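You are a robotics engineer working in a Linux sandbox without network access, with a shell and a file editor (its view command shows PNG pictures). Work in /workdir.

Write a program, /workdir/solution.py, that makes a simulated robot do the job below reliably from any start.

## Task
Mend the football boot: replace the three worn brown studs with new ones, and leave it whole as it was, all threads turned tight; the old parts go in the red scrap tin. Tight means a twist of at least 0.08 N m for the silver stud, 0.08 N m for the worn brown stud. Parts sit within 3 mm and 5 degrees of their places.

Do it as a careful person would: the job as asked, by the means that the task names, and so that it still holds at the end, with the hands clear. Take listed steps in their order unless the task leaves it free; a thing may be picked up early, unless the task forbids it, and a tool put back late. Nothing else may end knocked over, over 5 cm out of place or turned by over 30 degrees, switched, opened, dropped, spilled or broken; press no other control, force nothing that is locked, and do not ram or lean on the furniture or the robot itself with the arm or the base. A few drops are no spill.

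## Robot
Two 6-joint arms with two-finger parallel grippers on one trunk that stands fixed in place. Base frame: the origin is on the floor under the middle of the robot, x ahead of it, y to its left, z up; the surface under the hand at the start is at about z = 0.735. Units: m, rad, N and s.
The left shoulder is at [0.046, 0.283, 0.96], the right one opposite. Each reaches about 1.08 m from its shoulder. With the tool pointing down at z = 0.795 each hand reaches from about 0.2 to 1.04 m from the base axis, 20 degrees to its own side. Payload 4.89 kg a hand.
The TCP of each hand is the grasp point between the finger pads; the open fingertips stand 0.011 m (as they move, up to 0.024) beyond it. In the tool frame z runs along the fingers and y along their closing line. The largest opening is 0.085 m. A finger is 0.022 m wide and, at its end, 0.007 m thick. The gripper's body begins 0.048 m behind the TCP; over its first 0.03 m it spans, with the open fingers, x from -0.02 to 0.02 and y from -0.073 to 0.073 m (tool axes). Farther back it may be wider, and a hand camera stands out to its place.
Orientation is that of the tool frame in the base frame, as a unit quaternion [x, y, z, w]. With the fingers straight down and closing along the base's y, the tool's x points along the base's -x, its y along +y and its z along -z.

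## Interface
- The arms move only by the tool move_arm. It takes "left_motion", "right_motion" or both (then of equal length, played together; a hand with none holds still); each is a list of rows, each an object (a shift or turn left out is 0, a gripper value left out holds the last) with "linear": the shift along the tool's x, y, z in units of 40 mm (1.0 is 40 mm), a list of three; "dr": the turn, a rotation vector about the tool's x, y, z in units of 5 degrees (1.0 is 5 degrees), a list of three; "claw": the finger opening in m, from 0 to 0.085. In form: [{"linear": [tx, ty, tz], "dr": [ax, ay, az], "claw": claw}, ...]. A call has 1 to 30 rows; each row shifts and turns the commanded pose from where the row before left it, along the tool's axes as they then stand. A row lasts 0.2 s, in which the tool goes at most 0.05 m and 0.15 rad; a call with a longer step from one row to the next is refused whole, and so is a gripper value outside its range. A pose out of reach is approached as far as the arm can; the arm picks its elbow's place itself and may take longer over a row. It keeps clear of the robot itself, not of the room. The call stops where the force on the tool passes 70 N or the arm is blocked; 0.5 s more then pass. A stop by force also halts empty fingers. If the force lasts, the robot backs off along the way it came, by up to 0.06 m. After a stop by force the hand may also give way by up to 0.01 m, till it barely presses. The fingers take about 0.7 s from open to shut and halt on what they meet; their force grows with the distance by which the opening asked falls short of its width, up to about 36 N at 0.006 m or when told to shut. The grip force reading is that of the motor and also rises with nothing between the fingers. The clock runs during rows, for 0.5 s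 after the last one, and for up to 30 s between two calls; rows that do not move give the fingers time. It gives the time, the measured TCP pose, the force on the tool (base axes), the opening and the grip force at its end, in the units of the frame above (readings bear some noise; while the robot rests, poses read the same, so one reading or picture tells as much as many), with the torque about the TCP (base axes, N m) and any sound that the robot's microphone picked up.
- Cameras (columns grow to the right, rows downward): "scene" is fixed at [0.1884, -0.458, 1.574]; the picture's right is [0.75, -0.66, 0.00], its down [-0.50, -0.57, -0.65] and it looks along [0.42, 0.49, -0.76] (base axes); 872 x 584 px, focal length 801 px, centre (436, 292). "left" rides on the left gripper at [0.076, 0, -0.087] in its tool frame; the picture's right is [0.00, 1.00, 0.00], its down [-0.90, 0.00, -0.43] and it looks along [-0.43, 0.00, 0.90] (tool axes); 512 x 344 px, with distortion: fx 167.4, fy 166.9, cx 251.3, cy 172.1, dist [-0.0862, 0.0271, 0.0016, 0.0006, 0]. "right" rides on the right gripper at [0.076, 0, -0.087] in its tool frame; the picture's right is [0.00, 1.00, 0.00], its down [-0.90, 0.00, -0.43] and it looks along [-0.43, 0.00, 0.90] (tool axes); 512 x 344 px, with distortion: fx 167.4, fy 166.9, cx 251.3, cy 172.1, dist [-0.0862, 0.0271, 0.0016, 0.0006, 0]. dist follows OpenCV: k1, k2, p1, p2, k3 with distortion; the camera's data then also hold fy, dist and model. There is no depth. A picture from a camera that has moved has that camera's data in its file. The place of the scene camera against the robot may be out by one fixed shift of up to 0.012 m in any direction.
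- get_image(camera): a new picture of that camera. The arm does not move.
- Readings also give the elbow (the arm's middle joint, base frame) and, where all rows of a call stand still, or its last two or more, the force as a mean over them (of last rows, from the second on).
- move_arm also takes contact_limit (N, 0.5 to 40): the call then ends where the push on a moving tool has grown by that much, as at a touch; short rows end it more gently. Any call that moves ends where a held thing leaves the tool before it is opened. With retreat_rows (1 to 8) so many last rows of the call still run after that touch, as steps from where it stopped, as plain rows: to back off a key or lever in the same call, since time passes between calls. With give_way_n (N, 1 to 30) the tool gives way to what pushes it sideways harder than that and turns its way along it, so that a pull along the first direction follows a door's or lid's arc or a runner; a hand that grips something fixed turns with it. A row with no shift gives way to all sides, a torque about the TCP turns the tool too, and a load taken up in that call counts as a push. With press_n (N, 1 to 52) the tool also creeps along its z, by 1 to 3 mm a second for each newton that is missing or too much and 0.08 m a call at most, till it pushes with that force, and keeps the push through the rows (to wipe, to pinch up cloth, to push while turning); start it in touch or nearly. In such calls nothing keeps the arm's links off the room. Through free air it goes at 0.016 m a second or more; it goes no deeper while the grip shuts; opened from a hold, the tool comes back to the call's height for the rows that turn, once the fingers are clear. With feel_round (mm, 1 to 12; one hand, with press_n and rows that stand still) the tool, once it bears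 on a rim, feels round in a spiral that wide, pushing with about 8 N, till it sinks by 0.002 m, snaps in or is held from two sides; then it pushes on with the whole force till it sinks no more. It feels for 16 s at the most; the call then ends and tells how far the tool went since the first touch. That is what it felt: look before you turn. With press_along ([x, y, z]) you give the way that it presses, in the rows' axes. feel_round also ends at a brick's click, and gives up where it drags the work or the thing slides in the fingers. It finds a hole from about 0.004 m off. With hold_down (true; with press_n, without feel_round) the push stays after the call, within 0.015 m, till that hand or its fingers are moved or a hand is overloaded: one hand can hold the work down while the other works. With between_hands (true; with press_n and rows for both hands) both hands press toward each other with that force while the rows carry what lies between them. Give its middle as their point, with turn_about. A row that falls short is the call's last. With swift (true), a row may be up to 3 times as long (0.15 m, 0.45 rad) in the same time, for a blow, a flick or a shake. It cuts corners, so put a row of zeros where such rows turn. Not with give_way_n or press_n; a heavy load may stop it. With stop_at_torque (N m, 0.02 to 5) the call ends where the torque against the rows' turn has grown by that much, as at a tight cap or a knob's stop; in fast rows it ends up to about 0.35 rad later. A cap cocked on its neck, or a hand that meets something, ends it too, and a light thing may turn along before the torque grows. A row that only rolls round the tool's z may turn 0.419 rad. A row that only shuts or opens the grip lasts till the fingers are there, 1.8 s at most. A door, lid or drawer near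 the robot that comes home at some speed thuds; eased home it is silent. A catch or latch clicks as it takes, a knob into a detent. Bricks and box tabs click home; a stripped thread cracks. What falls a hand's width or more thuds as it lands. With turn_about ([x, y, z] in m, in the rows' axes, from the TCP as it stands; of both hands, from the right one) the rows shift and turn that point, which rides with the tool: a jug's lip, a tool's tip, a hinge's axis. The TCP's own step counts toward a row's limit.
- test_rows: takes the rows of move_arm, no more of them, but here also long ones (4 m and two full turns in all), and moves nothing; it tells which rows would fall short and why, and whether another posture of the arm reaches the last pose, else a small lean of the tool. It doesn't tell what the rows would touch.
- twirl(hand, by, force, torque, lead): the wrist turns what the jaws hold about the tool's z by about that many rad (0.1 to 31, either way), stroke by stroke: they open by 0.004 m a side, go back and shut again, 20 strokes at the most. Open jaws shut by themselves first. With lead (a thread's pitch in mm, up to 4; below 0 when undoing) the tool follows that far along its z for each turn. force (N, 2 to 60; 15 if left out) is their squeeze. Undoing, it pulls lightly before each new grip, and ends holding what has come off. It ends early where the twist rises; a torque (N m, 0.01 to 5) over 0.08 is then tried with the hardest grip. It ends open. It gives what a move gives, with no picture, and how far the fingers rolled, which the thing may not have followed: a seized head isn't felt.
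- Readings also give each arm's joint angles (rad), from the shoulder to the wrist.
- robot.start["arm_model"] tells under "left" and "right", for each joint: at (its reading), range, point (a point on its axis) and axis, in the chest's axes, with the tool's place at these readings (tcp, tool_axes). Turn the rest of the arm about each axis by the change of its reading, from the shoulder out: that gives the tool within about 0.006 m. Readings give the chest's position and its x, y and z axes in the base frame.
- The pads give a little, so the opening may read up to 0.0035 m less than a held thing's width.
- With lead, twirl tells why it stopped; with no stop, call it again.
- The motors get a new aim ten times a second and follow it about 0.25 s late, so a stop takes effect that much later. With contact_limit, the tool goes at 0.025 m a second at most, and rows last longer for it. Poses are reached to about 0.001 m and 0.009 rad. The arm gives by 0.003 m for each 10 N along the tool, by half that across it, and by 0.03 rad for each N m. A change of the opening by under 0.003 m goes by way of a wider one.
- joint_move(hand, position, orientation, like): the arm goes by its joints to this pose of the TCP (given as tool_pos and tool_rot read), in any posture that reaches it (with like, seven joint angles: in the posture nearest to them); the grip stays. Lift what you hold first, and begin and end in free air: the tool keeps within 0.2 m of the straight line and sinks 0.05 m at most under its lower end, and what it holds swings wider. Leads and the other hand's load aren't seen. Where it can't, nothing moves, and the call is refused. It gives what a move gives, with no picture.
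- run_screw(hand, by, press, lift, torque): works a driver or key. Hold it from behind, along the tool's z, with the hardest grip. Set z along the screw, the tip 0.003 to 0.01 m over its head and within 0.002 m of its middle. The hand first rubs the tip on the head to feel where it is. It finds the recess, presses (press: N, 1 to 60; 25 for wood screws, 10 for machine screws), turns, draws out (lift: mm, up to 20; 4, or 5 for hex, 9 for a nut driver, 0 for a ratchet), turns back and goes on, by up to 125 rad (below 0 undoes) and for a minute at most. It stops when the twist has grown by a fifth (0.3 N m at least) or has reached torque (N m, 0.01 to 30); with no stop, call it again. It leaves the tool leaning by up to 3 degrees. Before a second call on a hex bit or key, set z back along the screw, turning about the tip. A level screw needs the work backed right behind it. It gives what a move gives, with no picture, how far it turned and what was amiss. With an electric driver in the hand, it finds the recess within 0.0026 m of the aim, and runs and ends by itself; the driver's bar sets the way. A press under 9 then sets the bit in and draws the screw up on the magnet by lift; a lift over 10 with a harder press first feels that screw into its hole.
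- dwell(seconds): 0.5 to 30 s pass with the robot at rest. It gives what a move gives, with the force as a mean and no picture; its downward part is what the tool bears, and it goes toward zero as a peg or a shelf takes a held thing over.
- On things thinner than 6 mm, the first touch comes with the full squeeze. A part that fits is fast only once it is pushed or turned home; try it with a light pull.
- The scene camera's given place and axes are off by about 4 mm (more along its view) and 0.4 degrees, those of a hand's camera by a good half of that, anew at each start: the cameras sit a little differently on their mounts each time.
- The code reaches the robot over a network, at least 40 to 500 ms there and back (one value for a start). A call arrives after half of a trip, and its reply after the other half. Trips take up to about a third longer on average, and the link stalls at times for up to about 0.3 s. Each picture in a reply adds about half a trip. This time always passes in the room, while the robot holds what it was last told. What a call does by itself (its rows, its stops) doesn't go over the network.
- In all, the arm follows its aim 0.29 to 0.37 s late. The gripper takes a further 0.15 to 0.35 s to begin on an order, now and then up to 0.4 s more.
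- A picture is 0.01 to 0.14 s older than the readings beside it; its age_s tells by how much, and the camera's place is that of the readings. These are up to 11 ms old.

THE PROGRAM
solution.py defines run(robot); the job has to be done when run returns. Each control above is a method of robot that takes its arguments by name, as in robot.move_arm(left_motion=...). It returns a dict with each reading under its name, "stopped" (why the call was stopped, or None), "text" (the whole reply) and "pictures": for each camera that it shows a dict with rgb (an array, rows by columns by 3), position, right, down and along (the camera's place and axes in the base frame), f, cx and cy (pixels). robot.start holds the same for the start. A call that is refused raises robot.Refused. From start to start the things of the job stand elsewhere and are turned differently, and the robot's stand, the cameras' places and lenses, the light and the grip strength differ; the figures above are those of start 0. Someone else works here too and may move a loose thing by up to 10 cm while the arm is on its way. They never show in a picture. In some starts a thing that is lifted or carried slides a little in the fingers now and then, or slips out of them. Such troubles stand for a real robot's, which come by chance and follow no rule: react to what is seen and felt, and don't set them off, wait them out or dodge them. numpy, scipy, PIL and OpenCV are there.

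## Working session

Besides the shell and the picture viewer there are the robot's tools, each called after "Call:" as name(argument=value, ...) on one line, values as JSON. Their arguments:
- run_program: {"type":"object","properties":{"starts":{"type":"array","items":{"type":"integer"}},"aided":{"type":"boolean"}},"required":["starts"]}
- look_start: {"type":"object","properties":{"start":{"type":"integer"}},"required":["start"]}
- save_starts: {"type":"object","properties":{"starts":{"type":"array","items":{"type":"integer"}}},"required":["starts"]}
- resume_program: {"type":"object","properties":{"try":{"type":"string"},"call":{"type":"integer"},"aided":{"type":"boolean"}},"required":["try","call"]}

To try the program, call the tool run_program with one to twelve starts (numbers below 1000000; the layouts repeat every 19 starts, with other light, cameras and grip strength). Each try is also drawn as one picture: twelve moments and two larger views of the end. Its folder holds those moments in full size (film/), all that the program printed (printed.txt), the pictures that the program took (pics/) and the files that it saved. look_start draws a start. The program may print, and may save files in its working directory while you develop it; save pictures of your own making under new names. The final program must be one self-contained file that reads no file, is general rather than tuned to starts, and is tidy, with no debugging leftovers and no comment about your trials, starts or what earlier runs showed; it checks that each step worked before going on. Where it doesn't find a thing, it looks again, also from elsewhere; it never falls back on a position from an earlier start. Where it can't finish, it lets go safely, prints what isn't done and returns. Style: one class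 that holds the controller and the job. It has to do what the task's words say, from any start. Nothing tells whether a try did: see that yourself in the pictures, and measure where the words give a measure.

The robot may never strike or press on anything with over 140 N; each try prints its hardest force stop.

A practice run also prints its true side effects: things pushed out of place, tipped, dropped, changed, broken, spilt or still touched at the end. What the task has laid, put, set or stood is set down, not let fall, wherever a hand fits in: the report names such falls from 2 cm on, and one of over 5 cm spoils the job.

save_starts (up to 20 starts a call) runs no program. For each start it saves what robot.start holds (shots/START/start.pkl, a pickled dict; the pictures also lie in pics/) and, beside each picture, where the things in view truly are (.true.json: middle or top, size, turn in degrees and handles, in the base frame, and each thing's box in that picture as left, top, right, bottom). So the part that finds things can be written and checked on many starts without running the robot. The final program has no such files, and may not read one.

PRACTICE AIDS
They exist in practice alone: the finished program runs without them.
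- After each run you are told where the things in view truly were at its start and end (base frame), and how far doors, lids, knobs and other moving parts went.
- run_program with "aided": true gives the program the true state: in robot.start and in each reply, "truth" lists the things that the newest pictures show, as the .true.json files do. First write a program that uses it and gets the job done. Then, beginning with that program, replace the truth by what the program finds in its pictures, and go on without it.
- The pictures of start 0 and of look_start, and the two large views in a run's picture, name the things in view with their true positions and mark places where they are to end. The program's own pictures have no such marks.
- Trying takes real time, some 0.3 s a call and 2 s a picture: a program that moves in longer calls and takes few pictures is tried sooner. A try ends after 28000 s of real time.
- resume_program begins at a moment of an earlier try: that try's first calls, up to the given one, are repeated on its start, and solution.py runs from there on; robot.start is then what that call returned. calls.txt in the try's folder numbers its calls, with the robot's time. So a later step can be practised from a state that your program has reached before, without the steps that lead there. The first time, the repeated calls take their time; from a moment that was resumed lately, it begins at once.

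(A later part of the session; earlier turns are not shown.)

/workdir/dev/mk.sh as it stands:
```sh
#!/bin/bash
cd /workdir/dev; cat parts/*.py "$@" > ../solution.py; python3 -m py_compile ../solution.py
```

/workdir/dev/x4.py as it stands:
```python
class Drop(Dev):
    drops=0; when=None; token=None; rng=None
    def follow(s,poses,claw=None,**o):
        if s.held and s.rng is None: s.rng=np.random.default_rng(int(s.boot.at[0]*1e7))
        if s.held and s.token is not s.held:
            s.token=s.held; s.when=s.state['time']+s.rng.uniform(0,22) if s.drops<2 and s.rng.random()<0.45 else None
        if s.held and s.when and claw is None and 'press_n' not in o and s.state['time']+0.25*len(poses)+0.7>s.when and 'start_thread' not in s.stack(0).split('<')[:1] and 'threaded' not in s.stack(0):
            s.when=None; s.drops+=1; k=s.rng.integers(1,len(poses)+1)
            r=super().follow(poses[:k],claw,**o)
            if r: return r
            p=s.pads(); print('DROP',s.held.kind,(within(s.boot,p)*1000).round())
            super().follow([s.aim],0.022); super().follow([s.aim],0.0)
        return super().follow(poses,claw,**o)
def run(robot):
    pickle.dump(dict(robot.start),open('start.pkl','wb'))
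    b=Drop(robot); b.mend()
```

Call:
run_program(starts=[204,208,211], aided=true)

```text
start 204: the program ran to its end; ended at 1629 s after 780 calls; force stops 0; side effects: scrap tin was pushed out of place; picture: runs/026_start204/film.png
truly, at the start (base frame, m): silver stud middle [0.642, -0.117, 0.746], turned 126.0 degrees; silver stud middle [0.749, 0.048, 0.853], turned -90.0 degrees; silver stud middle [0.699, -0.074, 0.853], turned -90.0 degrees; silver stud middle [0.794, 0.095, 0.746], turned 28.0 degrees; silver stud middle [0.611, -0.062, 0.746], turned 31.0 degrees; silver stud middle [0.756, -0.13, 0.853], turned -90.0 degrees; worn brown stud middle [0.707, 0.048, 0.849], turned -90.0 degrees; worn brown stud middle [0.757, -0.074, 0.849], turned -90.0 degrees; worn brown stud middle [0.706, -0.13, 0.849], turned -90.0 degrees; scrap tin top [0.726, -0.216, 0.739], turned 52.0 degrees; stud holder middle [0.728, 0.142, 0.745], turned -90.0 degrees; red lace middle [0.719, 0.313, 0.745]; red scrap tin middle [0.726, -0.216, 0.749], turned 52.0 degrees; red lace tip middle [0.715, 0.322, 0.738], turned -91.0 degrees
truly, at the end (base frame, m): silver stud middle [0.707, 0.048, 0.853], turned -64.0 degrees; silver stud middle [0.749, 0.048, 0.853], turned -90.0 degrees; silver stud middle [0.699, -0.074, 0.853], turned -90.0 degrees; silver stud middle [0.757, -0.074, 0.853], turned 107.0 degrees; silver stud middle [0.706, -0.13, 0.853], turned 163.0 degrees; silver stud middle [0.756, -0.13, 0.853], turned -90.0 degrees; worn brown stud middle [0.734, -0.146, 0.746], turned 14.0 degrees; worn brown stud middle [0.768, -0.163, 0.746], turned 165.0 degrees; worn brown stud middle [0.738, -0.171, 0.746], turned 88.0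 degrees; red scrap tin middle [0.741, -0.156, 0.749], turned 72.0 degrees; leaflet middle [0.968, -0.085, 0.868], turned -86.0 degrees
TIN [ 108.1123   11.0306 -109.3   ]

start 208: the program ran to its end; ended at 1389 s after 711 calls; force stops 0; side effects: none; picture: runs/026_start208/film.png
truly, at the start (base frame, m): silver stud middle [0.73, -0.044, 0.746], turned -44.0 degrees; silver stud middle [0.649, -0.002, 0.853], turned -90.0 degrees; silver stud middle [0.599, -0.124, 0.853], turned -90.0 degrees; silver stud middle [0.749, -0.132, 0.746], turned -89.0 degrees; silver stud middle [0.618, 0.146, 0.746], turned -131.0 degrees; silver stud middle [0.656, -0.18, 0.853], turned -90.0 degrees; worn brown stud middle [0.607, -0.002, 0.849], turned -90.0 degrees; worn brown stud middle [0.657, -0.124, 0.849], turned -90.0 degrees; worn brown stud middle [0.606, -0.18, 0.849], turned -90.0 degrees; scrap tin top [0.651, -0.254, 0.739], turned 95.0 degrees; red scrap tin middle [0.651, -0.254, 0.749], turned 95.0 degrees; leaflet middle [0.893, -0.275, 0.868], turned -88.0 degrees; red lace middle [0.62, 0.263, 0.745]; stud holder middle [0.628, 0.092, 0.745], turned -90.0 degrees; red lace tip middle [0.615, 0.272, 0.738], turned -91.0 degrees
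truly, at the end (base frame, m): silver stud middle [0.606, -0.18, 0.853], turned 101.0 degrees; silver stud middle [0.649, -0.002, 0.853], turned -90.0 degrees; silver stud middle [0.599, -0.124, 0.853], turned -90.0 degrees; silver stud middle [0.657, -0.124, 0.853], turned -135.0 degrees; silver stud middle [0.607, -0.002, 0.853], turned -64.0 degrees; silver stud middle [0.656, -0.18, 0.853], turned -90.0 degrees; worn brown stud middle [0.677, -0.205, 0.746], turned 78.0 degrees; worn brown stud middle [0.634, -0.197, 0.746], turned 103.0 degrees; worn brown stud middle [0.645, -0.219, 0.746], turned 103.0 degrees; red scrap tin middle [0.656, -0.204, 0.749], turned 90.0 degrees; leaflet middle [0.893, -0.275, 0.868], turned -88.0 degrees; stud holder middle [0.628, 0.092, 0.745], turned -90.0 degrees
TIN [ 109.1033   24.8454 -109.3   ]

start 211: the program ran to its end; ended at 1424 s after 811 calls; force stops 0; side effects: scrap tin was pushed out of place; picture: runs/026_start211/film.png
truly, at the start (base frame, m): silver stud middle [0.488, 0.035, 0.746], turned -146.0 degrees; silver stud middle [0.599, 0.048, 0.853], turned -90.0 degrees; silver stud middle [0.549, -0.074, 0.853], turned -90.0 degrees; silver stud middle [0.688, -0.02, 0.746], turned 45.0 degrees; silver stud middle [0.692, -0.091, 0.746], turned -18.0 degrees; silver stud middle [0.606, -0.13, 0.853], turned -90.0 degrees; worn brown stud middle [0.557, 0.048, 0.849], turned -90.0 degrees; worn brown stud middle [0.607, -0.074, 0.849], turned -90.0 degrees; worn brown stud middle [0.556, -0.13, 0.849], turned -90.0 degrees; scrap tin top [0.568, -0.22, 0.739], turned -14.0 degrees; red scrap tin middle [0.568, -0.22, 0.749], turned -14.0 degrees; stud holder middle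 [0.578, 0.142, 0.745], turned -90.0 degrees; red lace middle [0.569, 0.312, 0.745]; red lace tip middle [0.565, 0.322, 0.738], turned -91.0 degrees
truly, at the end (base frame, m): silver stud middle [0.557, 0.048, 0.853], turned 44.0 degrees; silver stud middle [0.599, 0.048, 0.853], turned -90.0 degrees; silver stud middle [0.549, -0.074, 0.853], turned -90.0 degrees; silver stud middle [0.556, -0.13, 0.853], turned 47.0 degrees; silver stud middle [0.607, -0.074, 0.853], turned -10.0 degrees; silver stud middle [0.606, -0.13, 0.853], turned -90.0 degrees; worn brown stud middle [0.566, -0.175, 0.746], turned 21.0 degrees; worn brown stud middle [0.571, -0.145, 0.746], turned 73.0 degrees; worn brown stud middle [0.583, -0.172, 0.747], turned 92.0 degrees; red scrap tin middle [0.569, -0.154, 0.749], turned -5.0 degrees; leaflet middle [0.856, -0.098, 0.868], turned -88.0 degrees; stud holder middle [0.578, 0.142, 0.745], turned -90.0 degrees
TIN [ 110.2357   -9.9844 -109.3   ]
```

```bash
cd /workdir; grep -c "lower<enter" runs/026_start*/log.txt; cd dev; cp -r parts parts_v5; ./mk.sh dbg.py x4.py
```

```text
runs/026_start204/log.txt:36
runs/026_start208/log.txt:39
runs/026_start211/log.txt:34
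```

Call:
run_program(starts=[108,119,126,142,200,201,202,205,206,207,210,211], aided=true)

```text
start 108: the program ran to its end; ended at 1615 s after 810 calls; force stops 0; side effects: none; picture: runs/027_start108/film.png
truly, at the start (base frame, m): silver stud middle [0.64, 0.219, 0.746], turned -112.0 degrees; silver stud middle [0.749, 0.048, 0.853], turned -90.0 degrees; silver stud middle [0.699, -0.074, 0.853], turned -90.0 degrees; silver stud middle [0.67, 0.094, 0.743], turned 156.0 degrees; silver stud middle [0.756, -0.13, 0.853], turned -90.0 degrees; worn brown stud middle [0.707, 0.048, 0.849], turned -90.0 degrees; worn brown stud middle [0.757, -0.074, 0.849], turned -90.0 degrees; worn brown stud middle [0.706, -0.13, 0.849], turned -90.0 degrees; scrap tin top [0.619, -0.124, 0.739], turned 134.0 degrees; stud holder middle [0.728, 0.142, 0.745], turned -90.0 degrees; red scrap tin middle [0.619, -0.124, 0.749], turned 134.0 degrees; red lace middle [0.72, 0.312, 0.745]; red lace tip middle [0.715, 0.322, 0.738], turned -91.0 degrees
truly, at the end (base frame, m): silver stud middle [0.706, -0.13, 0.853], turned 104.0 degrees; silver stud middle [0.749, 0.048, 0.853], turned -90.0 degrees; silver stud middle [0.699, -0.074, 0.853], turned -90.0 degrees; silver stud middle [0.707, 0.048, 0.853], turned -3.0 degrees; silver stud middle [0.757, -0.074, 0.853], turned 46.0 degrees; silver stud middle [0.756, -0.13, 0.853], turned -90.0 degrees; worn brown stud middle [0.615, -0.129, 0.747], turned 90.0 degrees; worn brown stud middle [0.635, -0.108, 0.747], turned 30.0 degrees; worn brown stud middle [0.597, -0.145, 0.747], turned 45.0 degrees; scrap tin top [0.619, -0.124, 0.739], turned 133.0 degrees; red scrap tin middle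 [0.619, -0.124, 0.749], turned 133.0 degrees; leaflet middle [1.024, -0.131, 0.868], turned -89.0 degrees; stud holder middle [0.728, 0.142, 0.745], turned -90.0 degrees
DROP silver [-97. -21.  19.]
Looking again, since the stud slipped out of the fingers.
DROP silver [ 90. 110. -91.]
Looking again, since the stud slipped out of the fingers.
Looking again, since a silver stud is not where it was seen.

start 119: the program ran to its end; ended at 1585 s after 775 calls; force stops 0; side effects: none; picture: runs/027_start119/film.png
truly, at the start (base frame, m): silver stud middle [0.49, 0.085, 0.743], turned -115.0 degrees; silver stud middle [0.699, -0.002, 0.853], turned -90.0 degrees; silver stud middle [0.649, -0.124, 0.853], turned -90.0 degrees; silver stud middle [0.778, -0.074, 0.746], turned 32.0 degrees; silver stud middle [0.699, 0.15, 0.743], turned -164.0 degrees; silver stud middle [0.706, -0.18, 0.853], turned -90.0 degrees; worn brown stud middle [0.657, -0.002, 0.849], turned -90.0 degrees; worn brown stud middle [0.707, -0.124, 0.849], turned -90.0 degrees; worn brown stud middle [0.656, -0.18, 0.849], turned -90.0 degrees; scrap tin top [0.59, -0.252, 0.739], turned -106.0 degrees; stud holder middle [0.611, 0.117, 0.745], turned -98.0 degrees; red lace middle [0.67, 0.262, 0.745]; red lace tip middle [0.665, 0.272, 0.738], turned -91.0 degrees; red scrap tin middle [0.59, -0.252, 0.749], turned -106.0 degrees
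truly, at the end (base frame, m): silver stud middle [0.707, -0.124, 0.853], turned 164.0 degrees; silver stud middle [0.699, -0.002, 0.853], turned -90.0 degrees; silver stud middle [0.649, -0.124, 0.853], turned -90.0 degrees; silver stud middle [0.656, -0.18, 0.853], turned -19.0 degrees; silver stud middle [0.657, -0.002, 0.853], turned 115.0 degrees; silver stud middle [0.706, -0.18, 0.853], turned -90.0 degrees; worn brown stud middle [0.588, -0.254, 0.747], turned 30.0 degrees; worn brown stud middle [0.621, -0.262, 0.747], turned 166.0 degrees; worn brown stud middle [0.56, -0.245, 0.747], turned 165.0 degrees; scrap tin top [0.59, -0.253, 0.739], turned -106.0 degrees; red scrap tin middle [0.59, -0.253, 0.749], turned -106.0 degrees; leaflet middle [0.943, -0.198, 0.868], turned -97.0 degrees; stud holder middle [0.611, 0.117, 0.745], turned -98.0 degrees
DROP brown [  91. -112.   43.]
Looking again, since the stud slipped out of the fingers.
DROP brown [ 58. -63.  39.]
Looking again, since the stud slipped out of the fingers.

start 126: the program ran to its end; ended at 1782 s after 809 calls; force stops 0; side effects: worn stud was dropped, not set down; picture: runs/027_start126/film.png
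truly, at the start (base frame, m): silver stud middle [0.721, -0.085, 0.746], turned 131.0 degrees; silver stud middle [0.849, 0.048, 0.853], turned -90.0 degrees; silver stud middle [0.799, -0.074, 0.853], turned -90.0 degrees; silver stud middle [0.758, 0.164, 0.746], turned 85.0 degrees; silver stud middle [0.856, -0.13, 0.853], turned -90.0 degrees; worn brown stud middle [0.807, 0.048, 0.849], turned -90.0 degrees; worn brown stud middle [0.857, -0.074, 0.849], turned -90.0 degrees; worn brown stud middle [0.806, -0.13, 0.849], turned -90.0 degrees; scrap tin top [0.845, -0.209, 0.739], turned 71.0 degrees; red scrap tin middle [0.845, -0.209, 0.749], turned 71.0 degrees
truly, at the end (base frame, m): silver stud middle [0.857, -0.074, 0.853], turned -76.0 degrees; silver stud middle [0.849, 0.048, 0.853], turned -90.0 degrees; silver stud middle [0.799, -0.074, 0.853], turned -90.0 degrees; silver stud middle [0.807, 0.048, 0.853], turned -67.0 degrees; silver stud middle [0.806, -0.13, 0.853], turned 104.0 degrees; silver stud middle [0.856, -0.13, 0.853], turned -90.0 degrees; worn brown stud middle [0.883, -0.163, 0.743], turned -46.0 degrees; worn brown stud middle [0.85, -0.218, 0.746], turned 88.0 degrees; worn brown stud middle [0.825, -0.214, 0.747], turned 166.0 degrees; scrap tin top [0.852, -0.209, 0.739], turned 72.0 degrees; red scrap tin middle [0.852, -0.209, 0.749], turned 72.0 degrees; leaflet middle [1.097, -0.12, 0.868], turned -94.0 degrees; stud holder middle [0.758, 0.124, 0.745], turned -53.0 degrees
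DROP brown [97. 57. 55.]
Looking again, since the stud slipped out of the fingers.
DROP brown [62. 79. 43.]
Looking again, since the stud slipped out of the fingers.
Looking again, since the fingers met something on their way to a stud.
Looking again, since the fingers met something on their way to a stud.
Looking again, since the hand did not get where it was sent.
Looking again, since the hand did not get where it was sent.

start 142: the program ran to its end; ended at 1209 s after 645 calls; force stops 0; side effects: none; picture: runs/027_start142/film.png
truly, at the start (base frame, m): silver stud middle [0.478, -0.085, 0.746], turned -36.0 degrees; silver stud middle [0.599, 0.048, 0.853], turned -90.0 degrees; silver stud middle [0.549, -0.074, 0.853], turned -90.0 degrees; silver stud middle [0.503, 0.178, 0.746], turned -162.0 degrees; silver stud middle [0.66, 0.041, 0.746], turned -53.0 degrees; silver stud middle [0.606, -0.13, 0.853], turned -90.0 degrees; worn brown stud middle [0.557, 0.048, 0.849], turned -90.0 degrees; worn brown stud middle [0.607, -0.074, 0.849], turned -90.0 degrees; worn brown stud middle [0.556, -0.13, 0.849], turned -90.0 degrees; scrap tin top [0.578, -0.263, 0.739], turned -90.0 degrees; red scrap tin middle [0.578, -0.263, 0.749], turned -90.0 degrees; stud holder middle [0.578, 0.142, 0.745], turned -90.0 degrees; leaflet middle [0.833, -0.099, 0.868], turned -104.0 degrees; red lace middle [0.57, 0.312, 0.745]; red lace tip middle [0.565, 0.322, 0.738], turned -91.0 degrees
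truly, at the end (base frame, m): silver stud middle [0.557, 0.048, 0.853], turned 123.0 degrees; silver stud middle [0.599, 0.048, 0.853], turned -90.0 degrees; silver stud middle [0.549, -0.074, 0.853], turned -90.0 degrees; silver stud middle [0.556, -0.13, 0.853], turned -134.0 degrees; silver stud middle [0.607, -0.074, 0.853], turned 112.0 degrees; silver stud middle [0.606, -0.13, 0.853], turned -90.0 degrees; worn brown stud middle [0.594, -0.263, 0.746], turned 42.0 degrees; worn brown stud middle [0.562, -0.279, 0.746], turned 91.0 degrees; worn brown stud middle [0.568, -0.247, 0.747], turned 89.0 degrees; scrap tin top [0.578, -0.263, 0.739], turned -90.0 degrees; red scrap tin middle [0.578, -0.263, 0.749], turned -90.0 degrees; leaflet middle [0.833, -0.099, 0.868], turned -104.0 degrees; stud holder middle [0.578, 0.142, 0.745], turned -90.0 degrees
DROP brown [213.   8. -77.]
Looking again, since the stud slipped out of the fingers.
DROP brown [225. -14. -69.]
Looking again, since the stud slipped out of the fingers.

start 200: the program ran to its end; ended at 1247 s after 672 calls; force stops 0; side effects: worn stud was dropped, not set down; picture: runs/027_start200/film.png
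truly, at the start (base frame, m): silver stud middle [0.67, 0.109, 0.746], turned -147.0 degrees; silver stud middle [0.599, 0.048, 0.853], turned -90.0 degrees; silver stud middle [0.549, -0.074, 0.853], turned -90.0 degrees; silver stud middle [0.69, 0.159, 0.746], turned 13.0 degrees; silver stud middle [0.516, 0.098, 0.746], turned -79.0 degrees; silver stud middle [0.606, -0.13, 0.853], turned -90.0 degrees; worn brown stud middle [0.557, 0.048, 0.849], turned -90.0 degrees; worn brown stud middle [0.607, -0.074, 0.849], turned -90.0 degrees; worn brown stud middle [0.556, -0.13, 0.849], turned -90.0 degrees; scrap tin top [0.578, -0.263, 0.739], turned -90.0 degrees; red lace middle [0.569, 0.312, 0.745]; stud holder middle [0.578, 0.142, 0.745], turned -90.0 degrees; red lace tip middle [0.565, 0.322, 0.738], turned -91.0 degrees; red scrap tin middle [0.578, -0.263, 0.749], turned -90.0 degrees
truly, at the end (base frame, m): silver stud middle [0.607, -0.074, 0.853], turned -128.0 degrees; silver stud middle [0.599, 0.048, 0.853], turned -90.0 degrees; silver stud middle [0.549, -0.074, 0.853], turned -90.0 degrees; silver stud middle [0.556, -0.13, 0.853], turned -14.0 degrees; silver stud middle [0.557, 0.048, 0.853], turned 1.0 degrees; silver stud middle [0.606, -0.13, 0.853], turned -90.0 degrees; worn brown stud middle [0.594, -0.263, 0.746], turned 50.0 degrees; worn brown stud middle [0.57, -0.249, 0.747], turned 90.0 degrees; worn brown stud middle [0.566, -0.277, 0.747], turned 90.0 degrees; scrap tin top [0.58, -0.263, 0.739], turned -90.0 degrees; red scrap tin middle [0.58, -0.263, 0.749], turned -90.0 degrees; leaflet middle [0.851, -0.094, 0.868], turned -98.0 degrees; stud holder middle [0.578, 0.142, 0.745], turned -90.0 degrees
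DROP brown [215.   5. -82.]
Looking again, since the stud slipped out of the fingers.
DROP brown [197. -11.  52.]
Looking again, since the stud slipped out of the fingers.

start 201: the program ran to its end; ended at 1522 s after 770 calls; force stops 0; side effects: none; picture: runs/027_start201/film.png
truly, at the start (base frame, m): silver stud middle [0.686, -0.05, 0.746], turned 18.0 degrees; silver stud middle [0.599, 0.048, 0.853], turned -90.0 degrees; silver stud middle [0.549, -0.074, 0.853], turned -90.0 degrees; silver stud middle [0.484, 0.126, 0.746], turned 23.0 degrees; silver stud middle [0.458, -0.053, 0.746], turned -85.0 degrees; silver stud middle [0.606, -0.13, 0.853], turned -90.0 degrees; worn brown stud middle [0.557, 0.048, 0.849], turned -90.0 degrees; worn brown stud middle [0.607, -0.074, 0.849], turned -90.0 degrees; worn brown stud middle [0.556, -0.13, 0.849], turned -90.0 degrees; scrap tin top [0.578, -0.263, 0.739], turned -90.0 degrees; stud holder middle [0.578, 0.142, 0.745], turned -90.0 degrees; red scrap tin middle [0.578, -0.263, 0.749], turned -90.0 degrees; red lace middle [0.569, 0.312, 0.745]; red lace tip middle [0.565, 0.322, 0.738], turned -91.0 degrees; leaflet middle [0.844, -0.099, 0.868], turned -98.0 degrees; lacing chart middle [0.888, 0.452, 0.87], turned -90.0 degrees
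truly, at the end (base frame, m): silver stud middle [0.557, 0.048, 0.853], turned 2.0 degrees; silver stud middle [0.599, 0.048, 0.853], turned -90.0 degrees; silver stud middle [0.549, -0.074, 0.853], turned -90.0 degrees; silver stud middle [0.556, -0.13, 0.853], turned 33.0 degrees; silver stud middle [0.607, -0.074, 0.853], turned 50.0 degrees; silver stud middle [0.606, -0.13, 0.853], turned -90.0 degrees; worn brown stud middle [0.583, -0.263, 0.747], turned 45.0 degrees; worn brown stud middle [0.553, -0.262, 0.747], turned 0.0 degrees; worn brown stud middle [0.608, -0.261, 0.747], turned -124.0 degrees; scrap tin top [0.578, -0.263, 0.739], turned -90.0 degrees; red scrap tin middle [0.578, -0.263, 0.749], turned -90.0 degrees; leaflet middle [0.844, -0.099, 0.868], turned -98.0 degrees; stud holder middle [0.578, 0.142, 0.745], turned -90.0 degrees
DROP brown [143.  55.  44.]
Looking again, since the stud slipped out of the fingers.
Looking again, since the stud slipped out of the fingers.
DROP silver [-85. -67.  51.]
Looking again, since the stud slipped out of the fingers.

start 202: the program ran to its end; ended at 1555 s after 761 calls; force stops 0; side effects: none; picture: runs/027_start202/film.png
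truly, at the start (base frame, m): silver stud middle [0.721, -0.085, 0.746], turned 131.0 degrees; silver stud middle [0.849, 0.048, 0.853], turned -90.0 degrees; silver stud middle [0.799, -0.074, 0.853], turned -90.0 degrees; silver stud middle [0.908, -0.066, 0.746], turned 132.0 degrees; silver stud middle [0.758, 0.164, 0.746], turned 85.0 degrees; silver stud middle [0.856, -0.13, 0.853], turned -90.0 degrees; worn brown stud middle [0.807, 0.048, 0.849], turned -90.0 degrees; worn brown stud middle [0.857, -0.074, 0.849], turned -90.0 degrees; worn brown stud middle [0.806, -0.13, 0.849], turned -90.0 degrees; scrap tin top [0.845, -0.209, 0.739], turned 71.0 degrees
truly, at the end (base frame, m): silver stud middle [0.806, -0.13, 0.853], turned -78.0 degrees; silver stud middle [0.849, 0.048, 0.853], turned -90.0 degrees; silver stud middle [0.799, -0.074, 0.853], turned -90.0 degrees; silver stud middle [0.807, 0.048, 0.853], turned -67.0 degrees; silver stud middle [0.857, -0.074, 0.853], turned 107.0 degrees; silver stud middle [0.856, -0.13, 0.853], turned -90.0 degrees; worn brown stud middle [0.836, -0.194, 0.747], turned 0.0 degrees; worn brown stud middle [0.87, -0.207, 0.747], turned 111.0 degrees; worn brown stud middle [0.83, -0.22, 0.747], turned 75.0 degrees; scrap tin top [0.845, -0.209, 0.739], turned 71.0 degrees; red scrap tin middle [0.845, -0.209, 0.749], turned 71.0 degrees; leaflet middle [1.097, -0.12, 0.868], turned -94.0 degrees; stud holder middle [0.758, 0.124, 0.745], turned -53.0 degrees
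DROP brown [62. 77. 54.]
Looking again, since the stud slipped out of the fingers.
DROP brown [163.  28. -76.]
Looking again, since the stud slipped out of the fingers.

start 205: the program ran to its end; ended at 1396 s after 688 calls; force stops 0; side effects: none; picture: runs/027_start205/film.png
truly, at the start (base frame, m): silver stud middle [0.585, -0.181, 0.746], turned 123.0 degrees; silver stud middle [0.699, -0.052, 0.853], turned -90.0 degrees; silver stud middle [0.649, -0.174, 0.853], turned -90.0 degrees; silver stud middle [0.775, 0.123, 0.746], turned 158.0 degrees; silver stud middle [0.757, -0.016, 0.746], turned -94.0 degrees; silver stud middle [0.706, -0.23, 0.853], turned -90.0 degrees; worn brown stud middle [0.657, -0.052, 0.849], turned -90.0 degrees; worn brown stud middle [0.707, -0.174, 0.849], turned -90.0 degrees; worn brown stud middle [0.656, -0.23, 0.849], turned -90.0 degrees; scrap tin top [0.68, -0.291, 0.739], turned -142.0 degrees; stud holder middle [0.678, 0.042, 0.745], turned -90.0 degrees; red lace middle [0.67, 0.212, 0.745]; red lace tip middle [0.665, 0.222, 0.738], turned -91.0 degrees; red scrap tin middle [0.68, -0.291, 0.749], turned -142.0 degrees
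truly, at the end (base frame, m): silver stud middle [0.657, -0.052, 0.853], turned -68.0 degrees; silver stud middle [0.699, -0.052, 0.853], turned -90.0 degrees; silver stud middle [0.649, -0.174, 0.853], turned -90.0 degrees; silver stud middle [0.656, -0.23, 0.853], turned -85.0 degrees; silver stud middle [0.707, -0.174, 0.853], turned 57.0 degrees; silver stud middle [0.706, -0.23, 0.853], turned -90.0 degrees; worn brown stud middle [0.712, -0.32, 0.747], turned 49.0 degrees; worn brown stud middle [0.668, -0.302, 0.746], turned 64.0 degrees; worn brown stud middle [0.687, -0.299, 0.746], turned 70.0 degrees; scrap tin top [0.68, -0.291, 0.739], turned -142.0 degrees; red scrap tin middle [0.68, -0.291, 0.749], turned -142.0 degrees; leaflet middle [0.922, -0.113, 0.868], turned -86.0 degrees; stud holder middle [0.678, 0.042, 0.745], turned -90.0 degrees

start 206: the program ran to its end; ended at 1360 s after 697 calls; force stops 0; side effects: none; picture: runs/027_start206/film.png
truly, at the start (base frame, m): silver stud middle [0.614, -0.003, 0.746], turned -155.0 degrees; silver stud middle [0.599, -0.152, 0.853], turned -90.0 degrees; silver stud middle [0.549, -0.274, 0.853], turned -90.0 degrees; silver stud middle [0.673, -0.005, 0.746], turned 129.0 degrees; silver stud middle [0.597, -0.097, 0.746], turned -4.0 degrees; silver stud middle [0.606, -0.33, 0.853], turned -90.0 degrees; worn brown stud middle [0.557, -0.152, 0.849], turned -90.0 degrees; worn brown stud middle [0.607, -0.274, 0.849], turned -90.0 degrees; worn brown stud middle [0.556, -0.33, 0.849], turned -90.0 degrees; scrap tin top [0.482, -0.322, 0.739], turned -156.0 degrees; red lace middle [0.57, 0.112, 0.745]; red lace tip middle [0.565, 0.122, 0.738], turned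 -91.0 degrees; stud holder middle [0.578, -0.058, 0.745], turned -90.0 degrees; red scrap tin middle [0.482, -0.322, 0.749], turned -156.0 degrees; lacing chart middle [0.888, 0.252, 0.87], turned -90.0 degrees
truly, at the end (base frame, m): silver stud middle [0.607, -0.274, 0.853], turned -90.0 degrees; silver stud middle [0.599, -0.152, 0.853], turned -90.0 degrees; silver stud middle [0.549, -0.274, 0.853], turned -90.0 degrees; silver stud middle [0.556, -0.33, 0.853], turned -95.0 degrees; silver stud middle [0.557, -0.152, 0.853], turned 44.0 degrees; silver stud middle [0.606, -0.33, 0.853], turned -90.0 degrees; worn brown stud middle [0.479, -0.329, 0.746], turned 20.0 degrees; worn brown stud middle [0.484, -0.309, 0.747], turned 30.0 degrees; worn brown stud middle [0.506, -0.335, 0.746], turned 42.0 degrees; scrap tin top [0.481, -0.323, 0.739], turned -156.0 degrees; red scrap tin middle [0.481, -0.323, 0.749], turned -156.0 degrees; leaflet middle [0.823, -0.268, 0.868], turned -77.0 degrees; stud holder middle [0.578, -0.058, 0.745], turned -90.0 degrees
DROP brown [ 84. -78. -42.]
Looking again, since the stud slipped out of the fingers.
DROP silver [-201. -149.  -98.]

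start 207: the program ran to its end; ended at 2348 s after 1097 calls; force stops 0; side effects: none; picture: runs/027_start207/film.png
truly, at the start (base frame, m): silver stud middle [0.742, 0.099, 0.746], turned -134.0 degrees; silver stud middle [0.799, 0.048, 0.853], turned -90.0 degrees; silver stud middle [0.749, -0.074, 0.853], turned -90.0 degrees; silver stud middle [0.883, -0.028, 0.746], turned -107.0 degrees; silver stud middle [0.654, 0.035, 0.746], turned -47.0 degrees; silver stud middle [0.806, -0.13, 0.853], turned -90.0 degrees; worn brown stud middle [0.757, 0.048, 0.849], turned -90.0 degrees; worn brown stud middle [0.807, -0.074, 0.849], turned -90.0 degrees; worn brown stud middle [0.756, -0.13, 0.849], turned -90.0 degrees; scrap tin top [0.775, -0.207, 0.739], turned 125.0 degrees; red lace middle [0.77, 0.312, 0.745]; red lace tip middle [0.765, 0.322, 0.738], turned -91.0 degrees; stud holder middle [0.778, 0.142, 0.745], turned -90.0 degrees
truly, at the end (base frame, m): silver stud middle [0.505, -0.084, 0.743], turned 164.0 degrees; silver stud middle [0.799, 0.048, 0.853], turned -90.0 degrees; silver stud middle [0.749, -0.074, 0.853], turned -90.0 degrees; silver stud middle [0.757, 0.048, 0.853], turned 55.0 degrees; silver stud middle [0.807, -0.074, 0.853], turned -29.0 degrees; silver stud middle [0.806, -0.13, 0.853], turned -90.0 degrees; worn brown stud middle [0.766, -0.215, 0.747], turned 27.0 degrees; worn brown stud middle [0.793, -0.215, 0.747], turned 122.0 degrees; worn brown stud middle [0.746, -0.227, 0.747], turned 31.0 degrees; stud holder middle [0.778, 0.142, 0.745], turned -90.0 degrees; leaflet middle [1.045, -0.08, 0.868], turned -79.0 degrees; red scrap tin middle [0.775, -0.207, 0.749], turned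 125.0 degrees; red lace middle [0.77, 0.312, 0.745]; red lace tip middle [0.765, 0.322, 0.738], turned -91.0 degrees
DROP brown [163.  14. -41.]
Looking again, since the stud slipped out of the fingers.
DROP brown [112.  43.  54.]
Looking again, since the stud slipped out of the fingers.
Looking again, since the fingers did not close on a stud.
Looking again, since a silver stud is not where it was seen.
Looking again, since a silver stud is not where it was seen.
Looking again, since the hand did not get where it was sent.
Looking again, since there is no room to take a silver stud.
Looking again, since a silver stud is not where it was seen.
Looking again, since there is no room to take a silver stud.
Looking again, since a silver stud is not where it was seen.
Looking again, since there is no room to take a silver stud.
Looking again, since a silver stud is not where it was seen.
Not done: only 5 of the 6 sockets are known to hold a tight silver stud.

start 210: the program ran to its end; ended at 2077 s after 913 calls; force stops 0; side effects: worn stud was dropped, not set down; picture: runs/027_start210/film.png
truly, at the start (base frame, m): silver stud middle [0.489, 0.016, 0.746], turned -49.0 degrees; silver stud middle [0.649, -0.002, 0.853], turned -90.0 degrees; silver stud middle [0.599, -0.124, 0.853], turned -90.0 degrees; silver stud middle [0.656, 0.046, 0.746], turned -144.0 degrees; silver stud middle [0.55, 0.139, 0.746], turned -13.0 degrees; silver stud middle [0.656, -0.18, 0.853], turned -90.0 degrees; worn brown stud middle [0.607, -0.002, 0.849], turned -90.0 degrees; worn brown stud middle [0.657, -0.124, 0.849], turned -90.0 degrees; worn brown stud middle [0.606, -0.18, 0.849], turned -90.0 degrees; scrap tin top [0.526, -0.136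, 0.739], turned -37.0 degrees; stud holder middle [0.628, 0.092, 0.745], turned -90.0 degrees; red lace middle [0.62, 0.263, 0.745]; red lace tip middle [0.615, 0.272, 0.738], turned -91.0 degrees; red scrap tin middle [0.526, -0.136, 0.749], turned -37.0 degrees
truly, at the end (base frame, m): silver stud middle [0.657, -0.124, 0.853], turned -90.0 degrees; silver stud middle [0.649, -0.002, 0.853], turned -90.0 degrees; silver stud middle [0.599, -0.124, 0.853], turned -90.0 degrees; silver stud middle [0.607, -0.002, 0.853], turned 56.0 degrees; silver stud middle [0.606, -0.18, 0.853], turned 86.0 degrees; silver stud middle [0.656, -0.18, 0.853], turned -90.0 degrees; worn brown stud middle [0.52, -0.123, 0.747], turned -119.0 degrees; worn brown stud middle [0.521, -0.145, 0.747], turned -16.0 degrees; worn brown stud middle [0.509, -0.159, 0.747], turned 60.0 degrees; scrap tin top [0.526, -0.136, 0.739], turned -37.0 degrees; red scrap tin middle [0.526, -0.136, 0.749], turned -37.0 degrees; leaflet middle [0.914, -0.149, 0.868], turned -88.0 degrees; stud holder middle [0.628, 0.092, 0.745], turned -90.0 degrees
DROP brown [ -15. -121.   40.]
Looking again, since the stud slipped out of the fingers.
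DROP brown [  42. -105.  -77.]
Looking again, since the stud slipped out of the fingers.
Looking again, since the fingers did not close on a stud.
Looking again, since a silver stud is not where it was seen.

start 211: the program ran to its end; ended at 1182 s after 678 calls; force stops 0; side effects: none; picture: runs/027_start211/film.png
truly, at the start (base frame, m): silver stud middle [0.488, 0.035, 0.746], turned -146.0 degrees; silver stud middle [0.599, 0.048, 0.853], turned -90.0 degrees; silver stud middle [0.549, -0.074, 0.853], turned -90.0 degrees; silver stud middle [0.688, -0.02, 0.746], turned 45.0 degrees; silver stud middle [0.692, -0.091, 0.746], turned -18.0 degrees; silver stud middle [0.606, -0.13, 0.853], turned -90.0 degrees; worn brown stud middle [0.557, 0.048, 0.849], turned -90.0 degrees; worn brown stud middle [0.607, -0.074, 0.849], turned -90.0 degrees; worn brown stud middle [0.556, -0.13, 0.849], turned -90.0 degrees; scrap tin top [0.568, -0.22, 0.739], turned -14.0 degrees; red scrap tin middle [0.568, -0.22, 0.749], turned -14.0 degrees; stud holder middle [0.578, 0.142, 0.745], turned -90.0 degrees; red lace middle [0.569, 0.312, 0.745]; red lace tip middle [0.565, 0.322, 0.738], turned -91.0 degrees
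truly, at the end (base frame, m): silver stud middle [0.557, 0.048, 0.853], turned 46.0 degrees; silver stud middle [0.599, 0.048, 0.853], turned -90.0 degrees; silver stud middle [0.549, -0.074, 0.853], turned -90.0 degrees; silver stud middle [0.607, -0.074, 0.853], turned 51.0 degrees; silver stud middle [0.556, -0.13, 0.853], turned -12.0 degrees; silver stud middle [0.606, -0.13, 0.853], turned -90.0 degrees; worn brown stud middle [0.561, -0.246, 0.747], turned 15.0 degrees; worn brown stud middle [0.569, -0.219, 0.747], turned 75.0 degrees; worn brown stud middle [0.576, -0.198, 0.746], turned 62.0 degrees; scrap tin top [0.568, -0.22, 0.739], turned -14.0 degrees; red scrap tin middle [0.568, -0.22, 0.749], turned -14.0 degrees; leaflet middle [0.856, -0.098, 0.868], turned -88.0 degrees; stud holder middle [0.578, 0.142, 0.745], turned -90.0 degrees
```

```bash
cd /workdir/runs/027_start126; grep -n "STOCK\|MEASURE\|GRASP\|TIGHT" log.txt | cut -c1-300; grep -n "enter<take\|take<pick" log.txt | sed -n '1,200p' | grep -v trim | cut -c1-270 | sed -n '8,60p'
```

```text
15:   STOCK tin (array([ 0.8445, -0.2103,  0.7351]), 256, np.float64(0.46)) [('s', [0.721, -0.085], 0.5), ('s', [0.757, 0.166], 0.45), ('s', [0.907, -0.065], 0.45)]
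93:   STOCK tin (array([ 0.8446, -0.2101,  0.7351]), 254, np.float64(0.42)) [('s', [0.721, -0.085], 0.42), ('s', [0.757, 0.166], 0.43), ('b', [0.88, -0.164], 0.34), ('s', [0.907, -0.067], 0.5), ('s', [1.006, 0.053], 0.13)]
275:   STOCK tin (array([ 0.8443, -0.2103,  0.7351]), 253, np.float64(0.41)) [('s', [0.721, -0.085], 0.43), ('s', [0.757, 0.166], 0.44), ('b', [0.88, -0.164], 0.36), ('b', [0.892, -0.109], 0.34), ('s', [0.907, -0.065], 0.45), ('s', [1.006, 0.047], 0.13)]
302:   TIGHT after 2143 True
317:   TIGHT after 2142 True
332:   TIGHT after 2142 True
345:   MEASURE brown [25, 26, 27] [ 0.8806 -0.165   0.7443] t0 y7 m0.91 [([0.883, -0.163, 0.743], -46.0, 90)]
346:   GRASP to t0 None 0.0 0.0
347:   GRASP to t0 None 0.09 0.0
348:   GRASP to t0 after 5 room -1.2 0.0 -0.003
376:   STOCK tin (array([ 0.8445, -0.2101,  0.7351]), 254, np.float64(0.41)) [('b', [0.881, -0.165], 1.0), ('s', [0.721, -0.083], 0.42), ('s', [0.757, 0.164], 0.43), ('b', [0.889, -0.109], 0.35), ('s', [0.908, -0.065], 0.44)]
391:   MEASURE brown [34, 35, 36] [ 0.8812 -0.165   0.7443] t0 y0 m0.90 [([0.883, -0.163, 0.743], -46.0, 90)]
392:   GRASP to t0 None 0.0 0.0
393:   GRASP to t0 None 0.09 0.0
394:   GRASP to t0 after -10 room -1.2 0.0 -0.003
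423:   STOCK tin (array([ 0.8445, -0.2101,  0.7351]), 254, np.float64(0.41)) [('b', [0.881, -0.165], 1.0), ('s', [0.721, -0.085], 0.42), ('s', [0.757, 0.166], 0.44), ('b', [0.889, -0.11], 0.36), ('s', [0.907, -0.067], 0.47)]
436:   MEASURE brown [43, 44, 45] [ 0.8806 -0.165   0.7443] t0 y0 m0.90 [([0.883, -0.163, 0.743], -46.0, 90)]
437:   GRASP to t0 None 0.0 0.0
438:   GRASP to t0 None 0.09 0.0
439:   GRASP to t0 after 15 room -1.2 0.0 -0.003
454:   STOCK tin (array([ 0.8452, -0.2091,  0.7351]), 255, np.float64(0.41)) [('b', [0.881, -0.165], 1.0), ('s', [0.721, -0.085], 0.44), ('s', [0.757, 0.166], 0.43), ('b', [0.767, -0.266], 0.12), ('b', [0.889, -0.11], 0.35), ('s', [0.907, -0.065], 0.48), ('s', [1.006, 0.055], 0.12)]
469:   MEASURE brown [52, 53, 54] [ 0.8806 -0.1656  0.7443] t0 y0 m0.91 [([0.883, -0.163, 0.743], -46.0, 90)]
470:   GRASP to t0 None 0.0 0.0
471:   GRASP to t0 None 0.09 0.0
472:   GRASP to t0 after -25 room -1.3 0.0 -0.003
487:   STOCK tin (array([ 0.8452, -0.2084,  0.7351]), 256, np.float64(0.41)) [('b', [0.881, -0.166], 1.0), ('s', [0.721, -0.083], 0.45), ('s', [0.757, 0.164], 0.44), ('b', [0.889, -0.11], 0.34), ('s', [0.908, -0.067], 0.46)]
500:   MEASURE brown [61, 62, 63] [ 0.8908 -0.1092  0.7431] t90 y165 m0.82 [([0.893, -0.11, 0.743], 76.0, 90)]
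501:   GRASP to t90 after 5 room 3.4 0.0 0.0
547:   MEASURE silver [68, 69, 70] [ 0.9073 -0.0657  0.7443] t0 y45 m0.89 [([0.908, -0.066, 0.746], 132.0, 0)]
548:   GRASP to t0 after 0 room 6.4 0.0 0.0
629:   TIGHT after 2164 True
640:   MEASURE silver [71, 72, 73] [ 0.7204 -0.0852  0.7443] t0 y37 m0.87 [([0.721, -0.085, 0.746], 131.0, 0)]
641:   GRASP to t0 after 0 room 6.7 0.0 0.0
714:   TIGHT after 2162 True
725:   MEASURE silver [74, 75, 76] [0.7582 0.1635 0.7443] t0 y52 m0.82 [([0.758, 0.164, 0.746], 85.0, 0), ([0.758, 0.124, 0.745], -53.0, 0)]
726:   GRASP to t0 after 0 room 3.7 0.0 0.0
800:   TIGHT after 2160 True
809:   STOCK tin (array([ 0.8513, -0.2101,  0.7351]), 254, np.float64(0.41)) [('b', [0.881, -0.166], 1.0), ('s', [1.007, 0.065], 0.12)]
360:737 lower<approach<enter<take 5 [ 0.8834 -0.1691  0.8083] e [-1.4  0.9 -1.1] lean 5.0 q 0.90 gap 0.027 F [-0.1, -0.3, 0.2] Mz 0.01 [2.5]  
363:741 lower<approach<enter<take 6 [ 0.8849 -0.1694  0.7932] e [-0.9  0.7 -0.5] lean 5.0 q 0.90 gap 0.027 F [0.4, 0.2, 0.1] Mz 0.03 [2.5]  
364:743 lower<approach<enter<take 5 [ 0.8847 -0.1692  0.7866] e [-1.1  0.9  7.8] lean 5.0 q 0.90 gap 0.027 F [-0.1, 0.4, 0.4] Mz 0.01 [2.5] row 5: the force on the tool changed by as much as 
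395:830 travel<approach<enter<take 3 [ 0.9291 -0.2285  0.9146] e [-1.8 -1.4 -0.5] lean 0.1 q 1.91 gap 0.0 F [-1.1, 0.7, -0.7] Mz 0.0   
396:836 travel<approach<enter<take 30 [ 0.8839 -0.1677  0.9145] e [-1.   1.1 -0.6] lean 9.8 q -2.25 gap 0.0268 F [0.3, -0.5, -0.5] Mz 0.02   
397:838 travel<approach<enter<take 3 [ 0.8834 -0.1675  0.8833] e [-1.5  1.3  0.1] lean 9.8 q -2.25 gap 0.0268 F [-0.6, 0.5, 0.6] Mz 0.01 [6]  
399:842 lower<approach<enter<take 6 [ 0.8851 -0.169   0.8689] e [-1.4  1.   1. ] lean 9.8 q -2.25 gap 0.0268 F [0.4, 0.6, 0.7] Mz 0.0 [2.5]  
400:844 lower<approach<enter<take 6 [ 0.886  -0.1685  0.8527] e [-0.5  1.5  0.5] lean 9.8 q -2.25 gap 0.0268 F [-0.3, 0.2, -0.4] Mz -0.02 [2.5]  
402:846 lower<approach<enter<take 5 [ 0.8844 -0.17    0.8373] e [-1.   0.3 -0.3] lean 9.8 q -2.26 gap 0.0268 F [-0.2, -0.8, 0.4] Mz 0.0 [2.5]  
404:849 lower<approach<enter<take 5 [ 0.8848 -0.1672  0.824 ] e [-1.2  1.8  0.1] lean 9.8 q -2.25 gap 0.0268 F [0.8, -0.1, 0.2] Mz 0.02 [2.5]  
406:852 lower<approach<enter<take 6 [ 0.8858 -0.1692  0.8082] e [-0.3  1.4  0.2] lean 9.8 q -2.26 gap 0.0268 F [-0.2, -0.5, 0.9] Mz 0.02 [2.5]  
410:857 lower<approach<enter<take 6 [ 0.8852 -0.1683  0.7934] e [-0.4  1.   0.3] lean 9.8 q -2.25 gap 0.0268 F [0.6, 0.2, 0.3] Mz 0.0 [2.5]  
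411:859 lower<approach<enter<take 6 [ 0.8851 -0.1683  0.7873] e [-0.5  1.   9.4] lean 9.8 q -2.25 gap 0.0268 F [-0.4, 0.0, 0.3] Mz 0.0 [2.5] row 5: the force on the tool changed by as much as 
440:933 travel<approach<enter<take 3 [ 0.9312 -0.2269  0.9131] e [-0.3  0.2 -2. ] lean 0.3 q 1.90 gap 0.0 F [-0.6, -0.6, 0.2] Mz -0.02   
441:936 travel<approach<enter<take 11 [ 0.8902 -0.1691  0.9133] e [-0.4  0.  -1.8] lean 11.3 q 0.47 gap 0.0267 F [-0.7, -0.2, -0.1] Mz 0.0   
442:942 travel<approach<enter<take 9 [ 0.8904 -0.1691  0.7858] e [-0.2  0.   4.2] lean 14.8 q 0.48 gap 0.0267 F [0.2, -0.6, -0.3] Mz 0.0 [6] row 9: the force on the tool changed by as much as 
473:1030 travel<approach<enter<take 3 [ 0.9309 -0.2265  0.9153] e [0.  0.6 0.2] lean 0.4 q 1.90 gap 0.0 F [-0.4, -0.7, 0.2] Mz 0.0   
474:1038 travel<approach<enter<take 31 [ 0.8864 -0.1734  0.9154] e [-1.3 -0.6  0.3] lean 22.9 q -2.37 gap 0.0269 F [0.7, -0.4, -0.8] Mz 0.01   
475:1044 travel<approach<enter<take 9 [ 0.8871 -0.1723  0.7847] e [-0.6  0.5  3.4] lean 25.2 q -2.36 gap 0.0269 F [-1.1, 0.5, 0.5] Mz 0.01 [6] row 9: the force on the tool changed by as much as 
502:1101 travel<approach<enter<take 2 [ 0.9366 -0.1737  0.9159] e [-2.5 -0.1  0.8] lean 20.2 q -0.42 gap 0.0 F [0.1, -0.2, -0.7] Mz 0.01   
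503:1103 travel<approach<enter<take 5 [ 0.8963 -0.1087  0.9169] e [-2.1  0.8  1.8] lean 1.7 q 0.20 gap 0.0268 F [-0.9, -0.2, 0.5] Mz -0.02   
504:1107 travel<approach<enter<take 7 [ 0.8965 -0.1087  0.822 ] e [-1.9  0.8  0. ] lean 4.8 q 0.20 gap 0.0268 F [-0.9, 0.9, -0.3] Mz 0.0 [6]  
508:1112 lower<approach<enter<take 6 [ 0.8987 -0.11    0.8069] e [-1.9  1.  -0.2] lean 4.8 q 0.20 gap 0.0268 F [0.2, 0.2, 0.7] Mz 0.0 [2.5]  
509:1114 lower<approach<enter<take 5 [ 0.9    -0.1103  0.7925] e [-0.6  0.7  0.4] lean 4.8 q 0.20 gap 0.0268 F [-0.6, 0.0, -0.4] Mz 0.0 [2.5]  
513:1119 lower<approach<enter<take 6 [ 0.899  -0.1092  0.776 ] e [-0.9  1.3 -0.1] lean 4.8 q 0.20 gap 0.0268 F [-0.4, 0.5, 1.1] Mz -0.05 [2.5]  Tw[0.893, -0.11, 0.743] y76 t90 f0.731
514:1121 lower<approach<enter<take 5 [ 0.899  -0.1099  0.7626] e [-0.9  0.6  0.6] lean 4.8 q 0.20 gap 0.0268 F [-0.1, -0.3, 0.4] Mz 0.01 [2.5]  Tw[0.893, -0.11, 0.743] y76 t90 f0.731
518:1126 grip<take<pick<fetch 1 [ 0.8983 -0.1105  0.7616] e [-1.8  0.7  0. ] lean 4.8 q 0.20 gap 0.0194 F [0.8, 0.4, 0.4] Mz 0.04   Tw[0.893, -0.111, 0.743] y77 t90 f0.731
519:1127 lift<take<pick<fetch 5 [ 0.8986 -0.1107  0.7861] e [-1.5  0.5 -0.5] lean 4.8 q 0.20 gap 0.0194 F [0.1, -0.4, -0.3] Mz 0.0   Tw[0.894, -0.111, 0.767] y77 t90 f0.755
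549:1185 travel<approach<enter<take 2 [ 0.9406 -0.1225  0.9133] e [-0.5  0.9 -1.8] lean 21.1 q 1.30 gap 0.0001 F [0.2, -0.3, 0.9] Mz -0.03   
550:1188 travel<approach<enter<take 9 [ 0.9066 -0.0638  0.9141] e [-0.7  1.9 -1. ] lean 5.9 q 0.12 gap 0.0267 F [-0.4, -0.2, -0.2] Mz -0.01   
551:1193 travel<approach<enter<take 8 [ 0.9066 -0.0642  0.8029] e [-0.7  1.5 -0.9] lean 0.1 q 0.12 gap 0.0267 F [-0.3, 0.3, -0.5] Mz -0.01 [6]  
553:1196 lower<approach<enter<take 5 [ 0.9065 -0.0652  0.7917] e [-1.4  1.9  0.2] lean 0.1 q 0.12 gap 0.0267 F [-0.4, 0.1, 0.6] Mz 0.01 [2.5]  
555:1199 lower<approach<enter<take 5 [ 0.9073 -0.066   0.7766] e [-1.4  1.6 -0.4] lean 0.1 q 0.12 gap 0.0267 F [-0.8, -0.1, 0.7] Mz 0.01 [2.5]  Ts[0.908, -0.066, 0.746] y132 t0 f0.735
556:1200 lower<approach<enter<take 5 [ 0.9074 -0.0668  0.7632] e [-1.3  0.8 -1. ] lean 0.1 q 0.12 gap 0.0267 F [0.4, 0.9, -0.1] Mz -0.01 [2.5]  Ts[0.908, -0.066, 0.746] y132 t0 f0.735
558:1203 grip<take<pick<fetch 1 [ 0.907  -0.0656  0.7643] e [-1.5  0.9 -0.5] lean 0.1 q 0.12 gap 0.0157 F [0.6, -0.7, 0.1] Mz 0.0   Ts[0.908, -0.065, 0.747] y127 t2 f0.735
559:1205 lift<take<pick<fetch 5 [ 0.9075 -0.0653  0.7894] e [-1.   1.2 -0.4] lean 0.1 q 0.12 gap 0.0157 F [-0.2, 1.2, -0.2] Mz 0.0   Ts[0.908, -0.065, 0.772] y127 t2 f0.76
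642:1396 travel<approach<enter<take 3 [ 0.6718 -0.0236  0.9157] e [ 1.2 -2.3  0.6] lean 0.3 q -0.93 gap 0.0 F [0.1, -0.9, 0.8] Mz -0.02   
643:1399 travel<approach<enter<take 9 [ 0.7204 -0.086   0.9166] e [ 0.  -0.8  1.5] lean 0.2 q 0.15 gap 0.0267 F [-0.4, -0.1, 1.7] Mz 0.01   
644:1405 travel<approach<enter<take 9 [ 0.7208 -0.0849  0.7941] e [0.4 0.3 0.3] lean 0.2 q 0.15 gap 0.0267 F [0.7, -0.1, -0.2] Mz 0.01 [6]  
645:1407 lower<approach<enter<take 6 [ 0.7209 -0.0847  0.7789] e [0.5 0.5 0.4] lean 0.2 q 0.15 gap 0.0267 F [-0.1, 0.3, 0.5] Mz -0.01 [2.5]  Ts[0.721, -0.085, 0.746] y131 t0 f0.735
647:1410 lower<approach<enter<take 6 [ 0.7195 -0.0852  0.7632] e [-0.3  0.4 -0. ] lean 0.2 q 0.15 gap 0.0267 F [0.0, 0.7, -0.1] Mz -0.01 [2.5]  Ts[0.721, -0.085, 0.746] y131 t0 f0.735
649:1412 grip<take<pick<fetch 1 [ 0.7204 -0.0848  0.7645] e [-0.3  0.8  0.7] lean 0.2 q 0.15 gap 0.0159 F [0.7, -0.5, 0.5] Mz 0.01   Ts[0.719, -0.085, 0.746] y127 t1 f0.735
650:1414 lift<take<pick<fetch 5 [ 0.7216 -0.0855  0.7898] e [0.9 0.1 1. ] lean 0.2 q 0.15 gap 0.0159 F [0.4, -0.1, -0.4] Mz -0.01   Ts[0.721, -0.085, 0.772] y127 t1 f0.76
727:1590 travel<approach<enter<take 3 [0.8048 0.2137 0.9164] e [-2.6 -0.9  1.3] lean 34.7 q -0.22 gap 0.0002 F [-0.2, -0.6, -0.6] Mz -0.02   
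728:1593 travel<approach<enter<take 11 [0.7542 0.1675 0.9162] e [-0.3 -0.8  1.1] lean 4.1 q -1.68 gap 0.0267 F [0.5, -0.1, 0.6] Mz 0.01   
729:1599 travel<approach<enter<take 9 [0.7525 0.1681 0.7938] e [-2.  -0.2 -0. ] lean 0.3 q -1.67 gap 0.0267 F [0.4, 0.0, -0.3] Mz 0.01 [6]  
733:1604 lower<approach<enter<take 5 [0.7544 0.1677 0.779 ] e [-1.9 -0.7  0.5] lean 0.3 q -1.67 gap 0.0267 F [-0.8, 0.3, -0.4] Mz 0.01 [2.5]  Ts[0.758, 0.164, 0.746] y85 t0 f0.735
734:1606 lower<approach<enter<take 6 [0.755  0.1678 0.7638] e [-1.3 -0.6  0.5] lean 0.3 q -1.67 gap 0.0267 F [-0.3, -0.2, 0.7] Mz 0.0 [2.5]  Ts[0.758, 0.164, 0.746] y85 t0 f0.735
735:1607 grip<take<pick<fetch 1 [0.7549 0.1678 0.7638] e [-1.4 -0.6  0.5] lean 0.3 q -1.67 gap 0.0178 F [-0.4, -0.1, -1.2] Mz 0.03   Ts[0.758, 0.164, 0.746] y84 t2 f0.735
736:1609 lift<take<pick<fetch 5 [0.7545 0.1675 0.7897] e [-1.8 -0.9  1.4] lean 0.3 q -1.67 gap 0.0178 F [-0.5, 0.0, -0.3] Mz 0.03   Ts[0.758, 0.163, 0.772] y84 t2 f0.761
```

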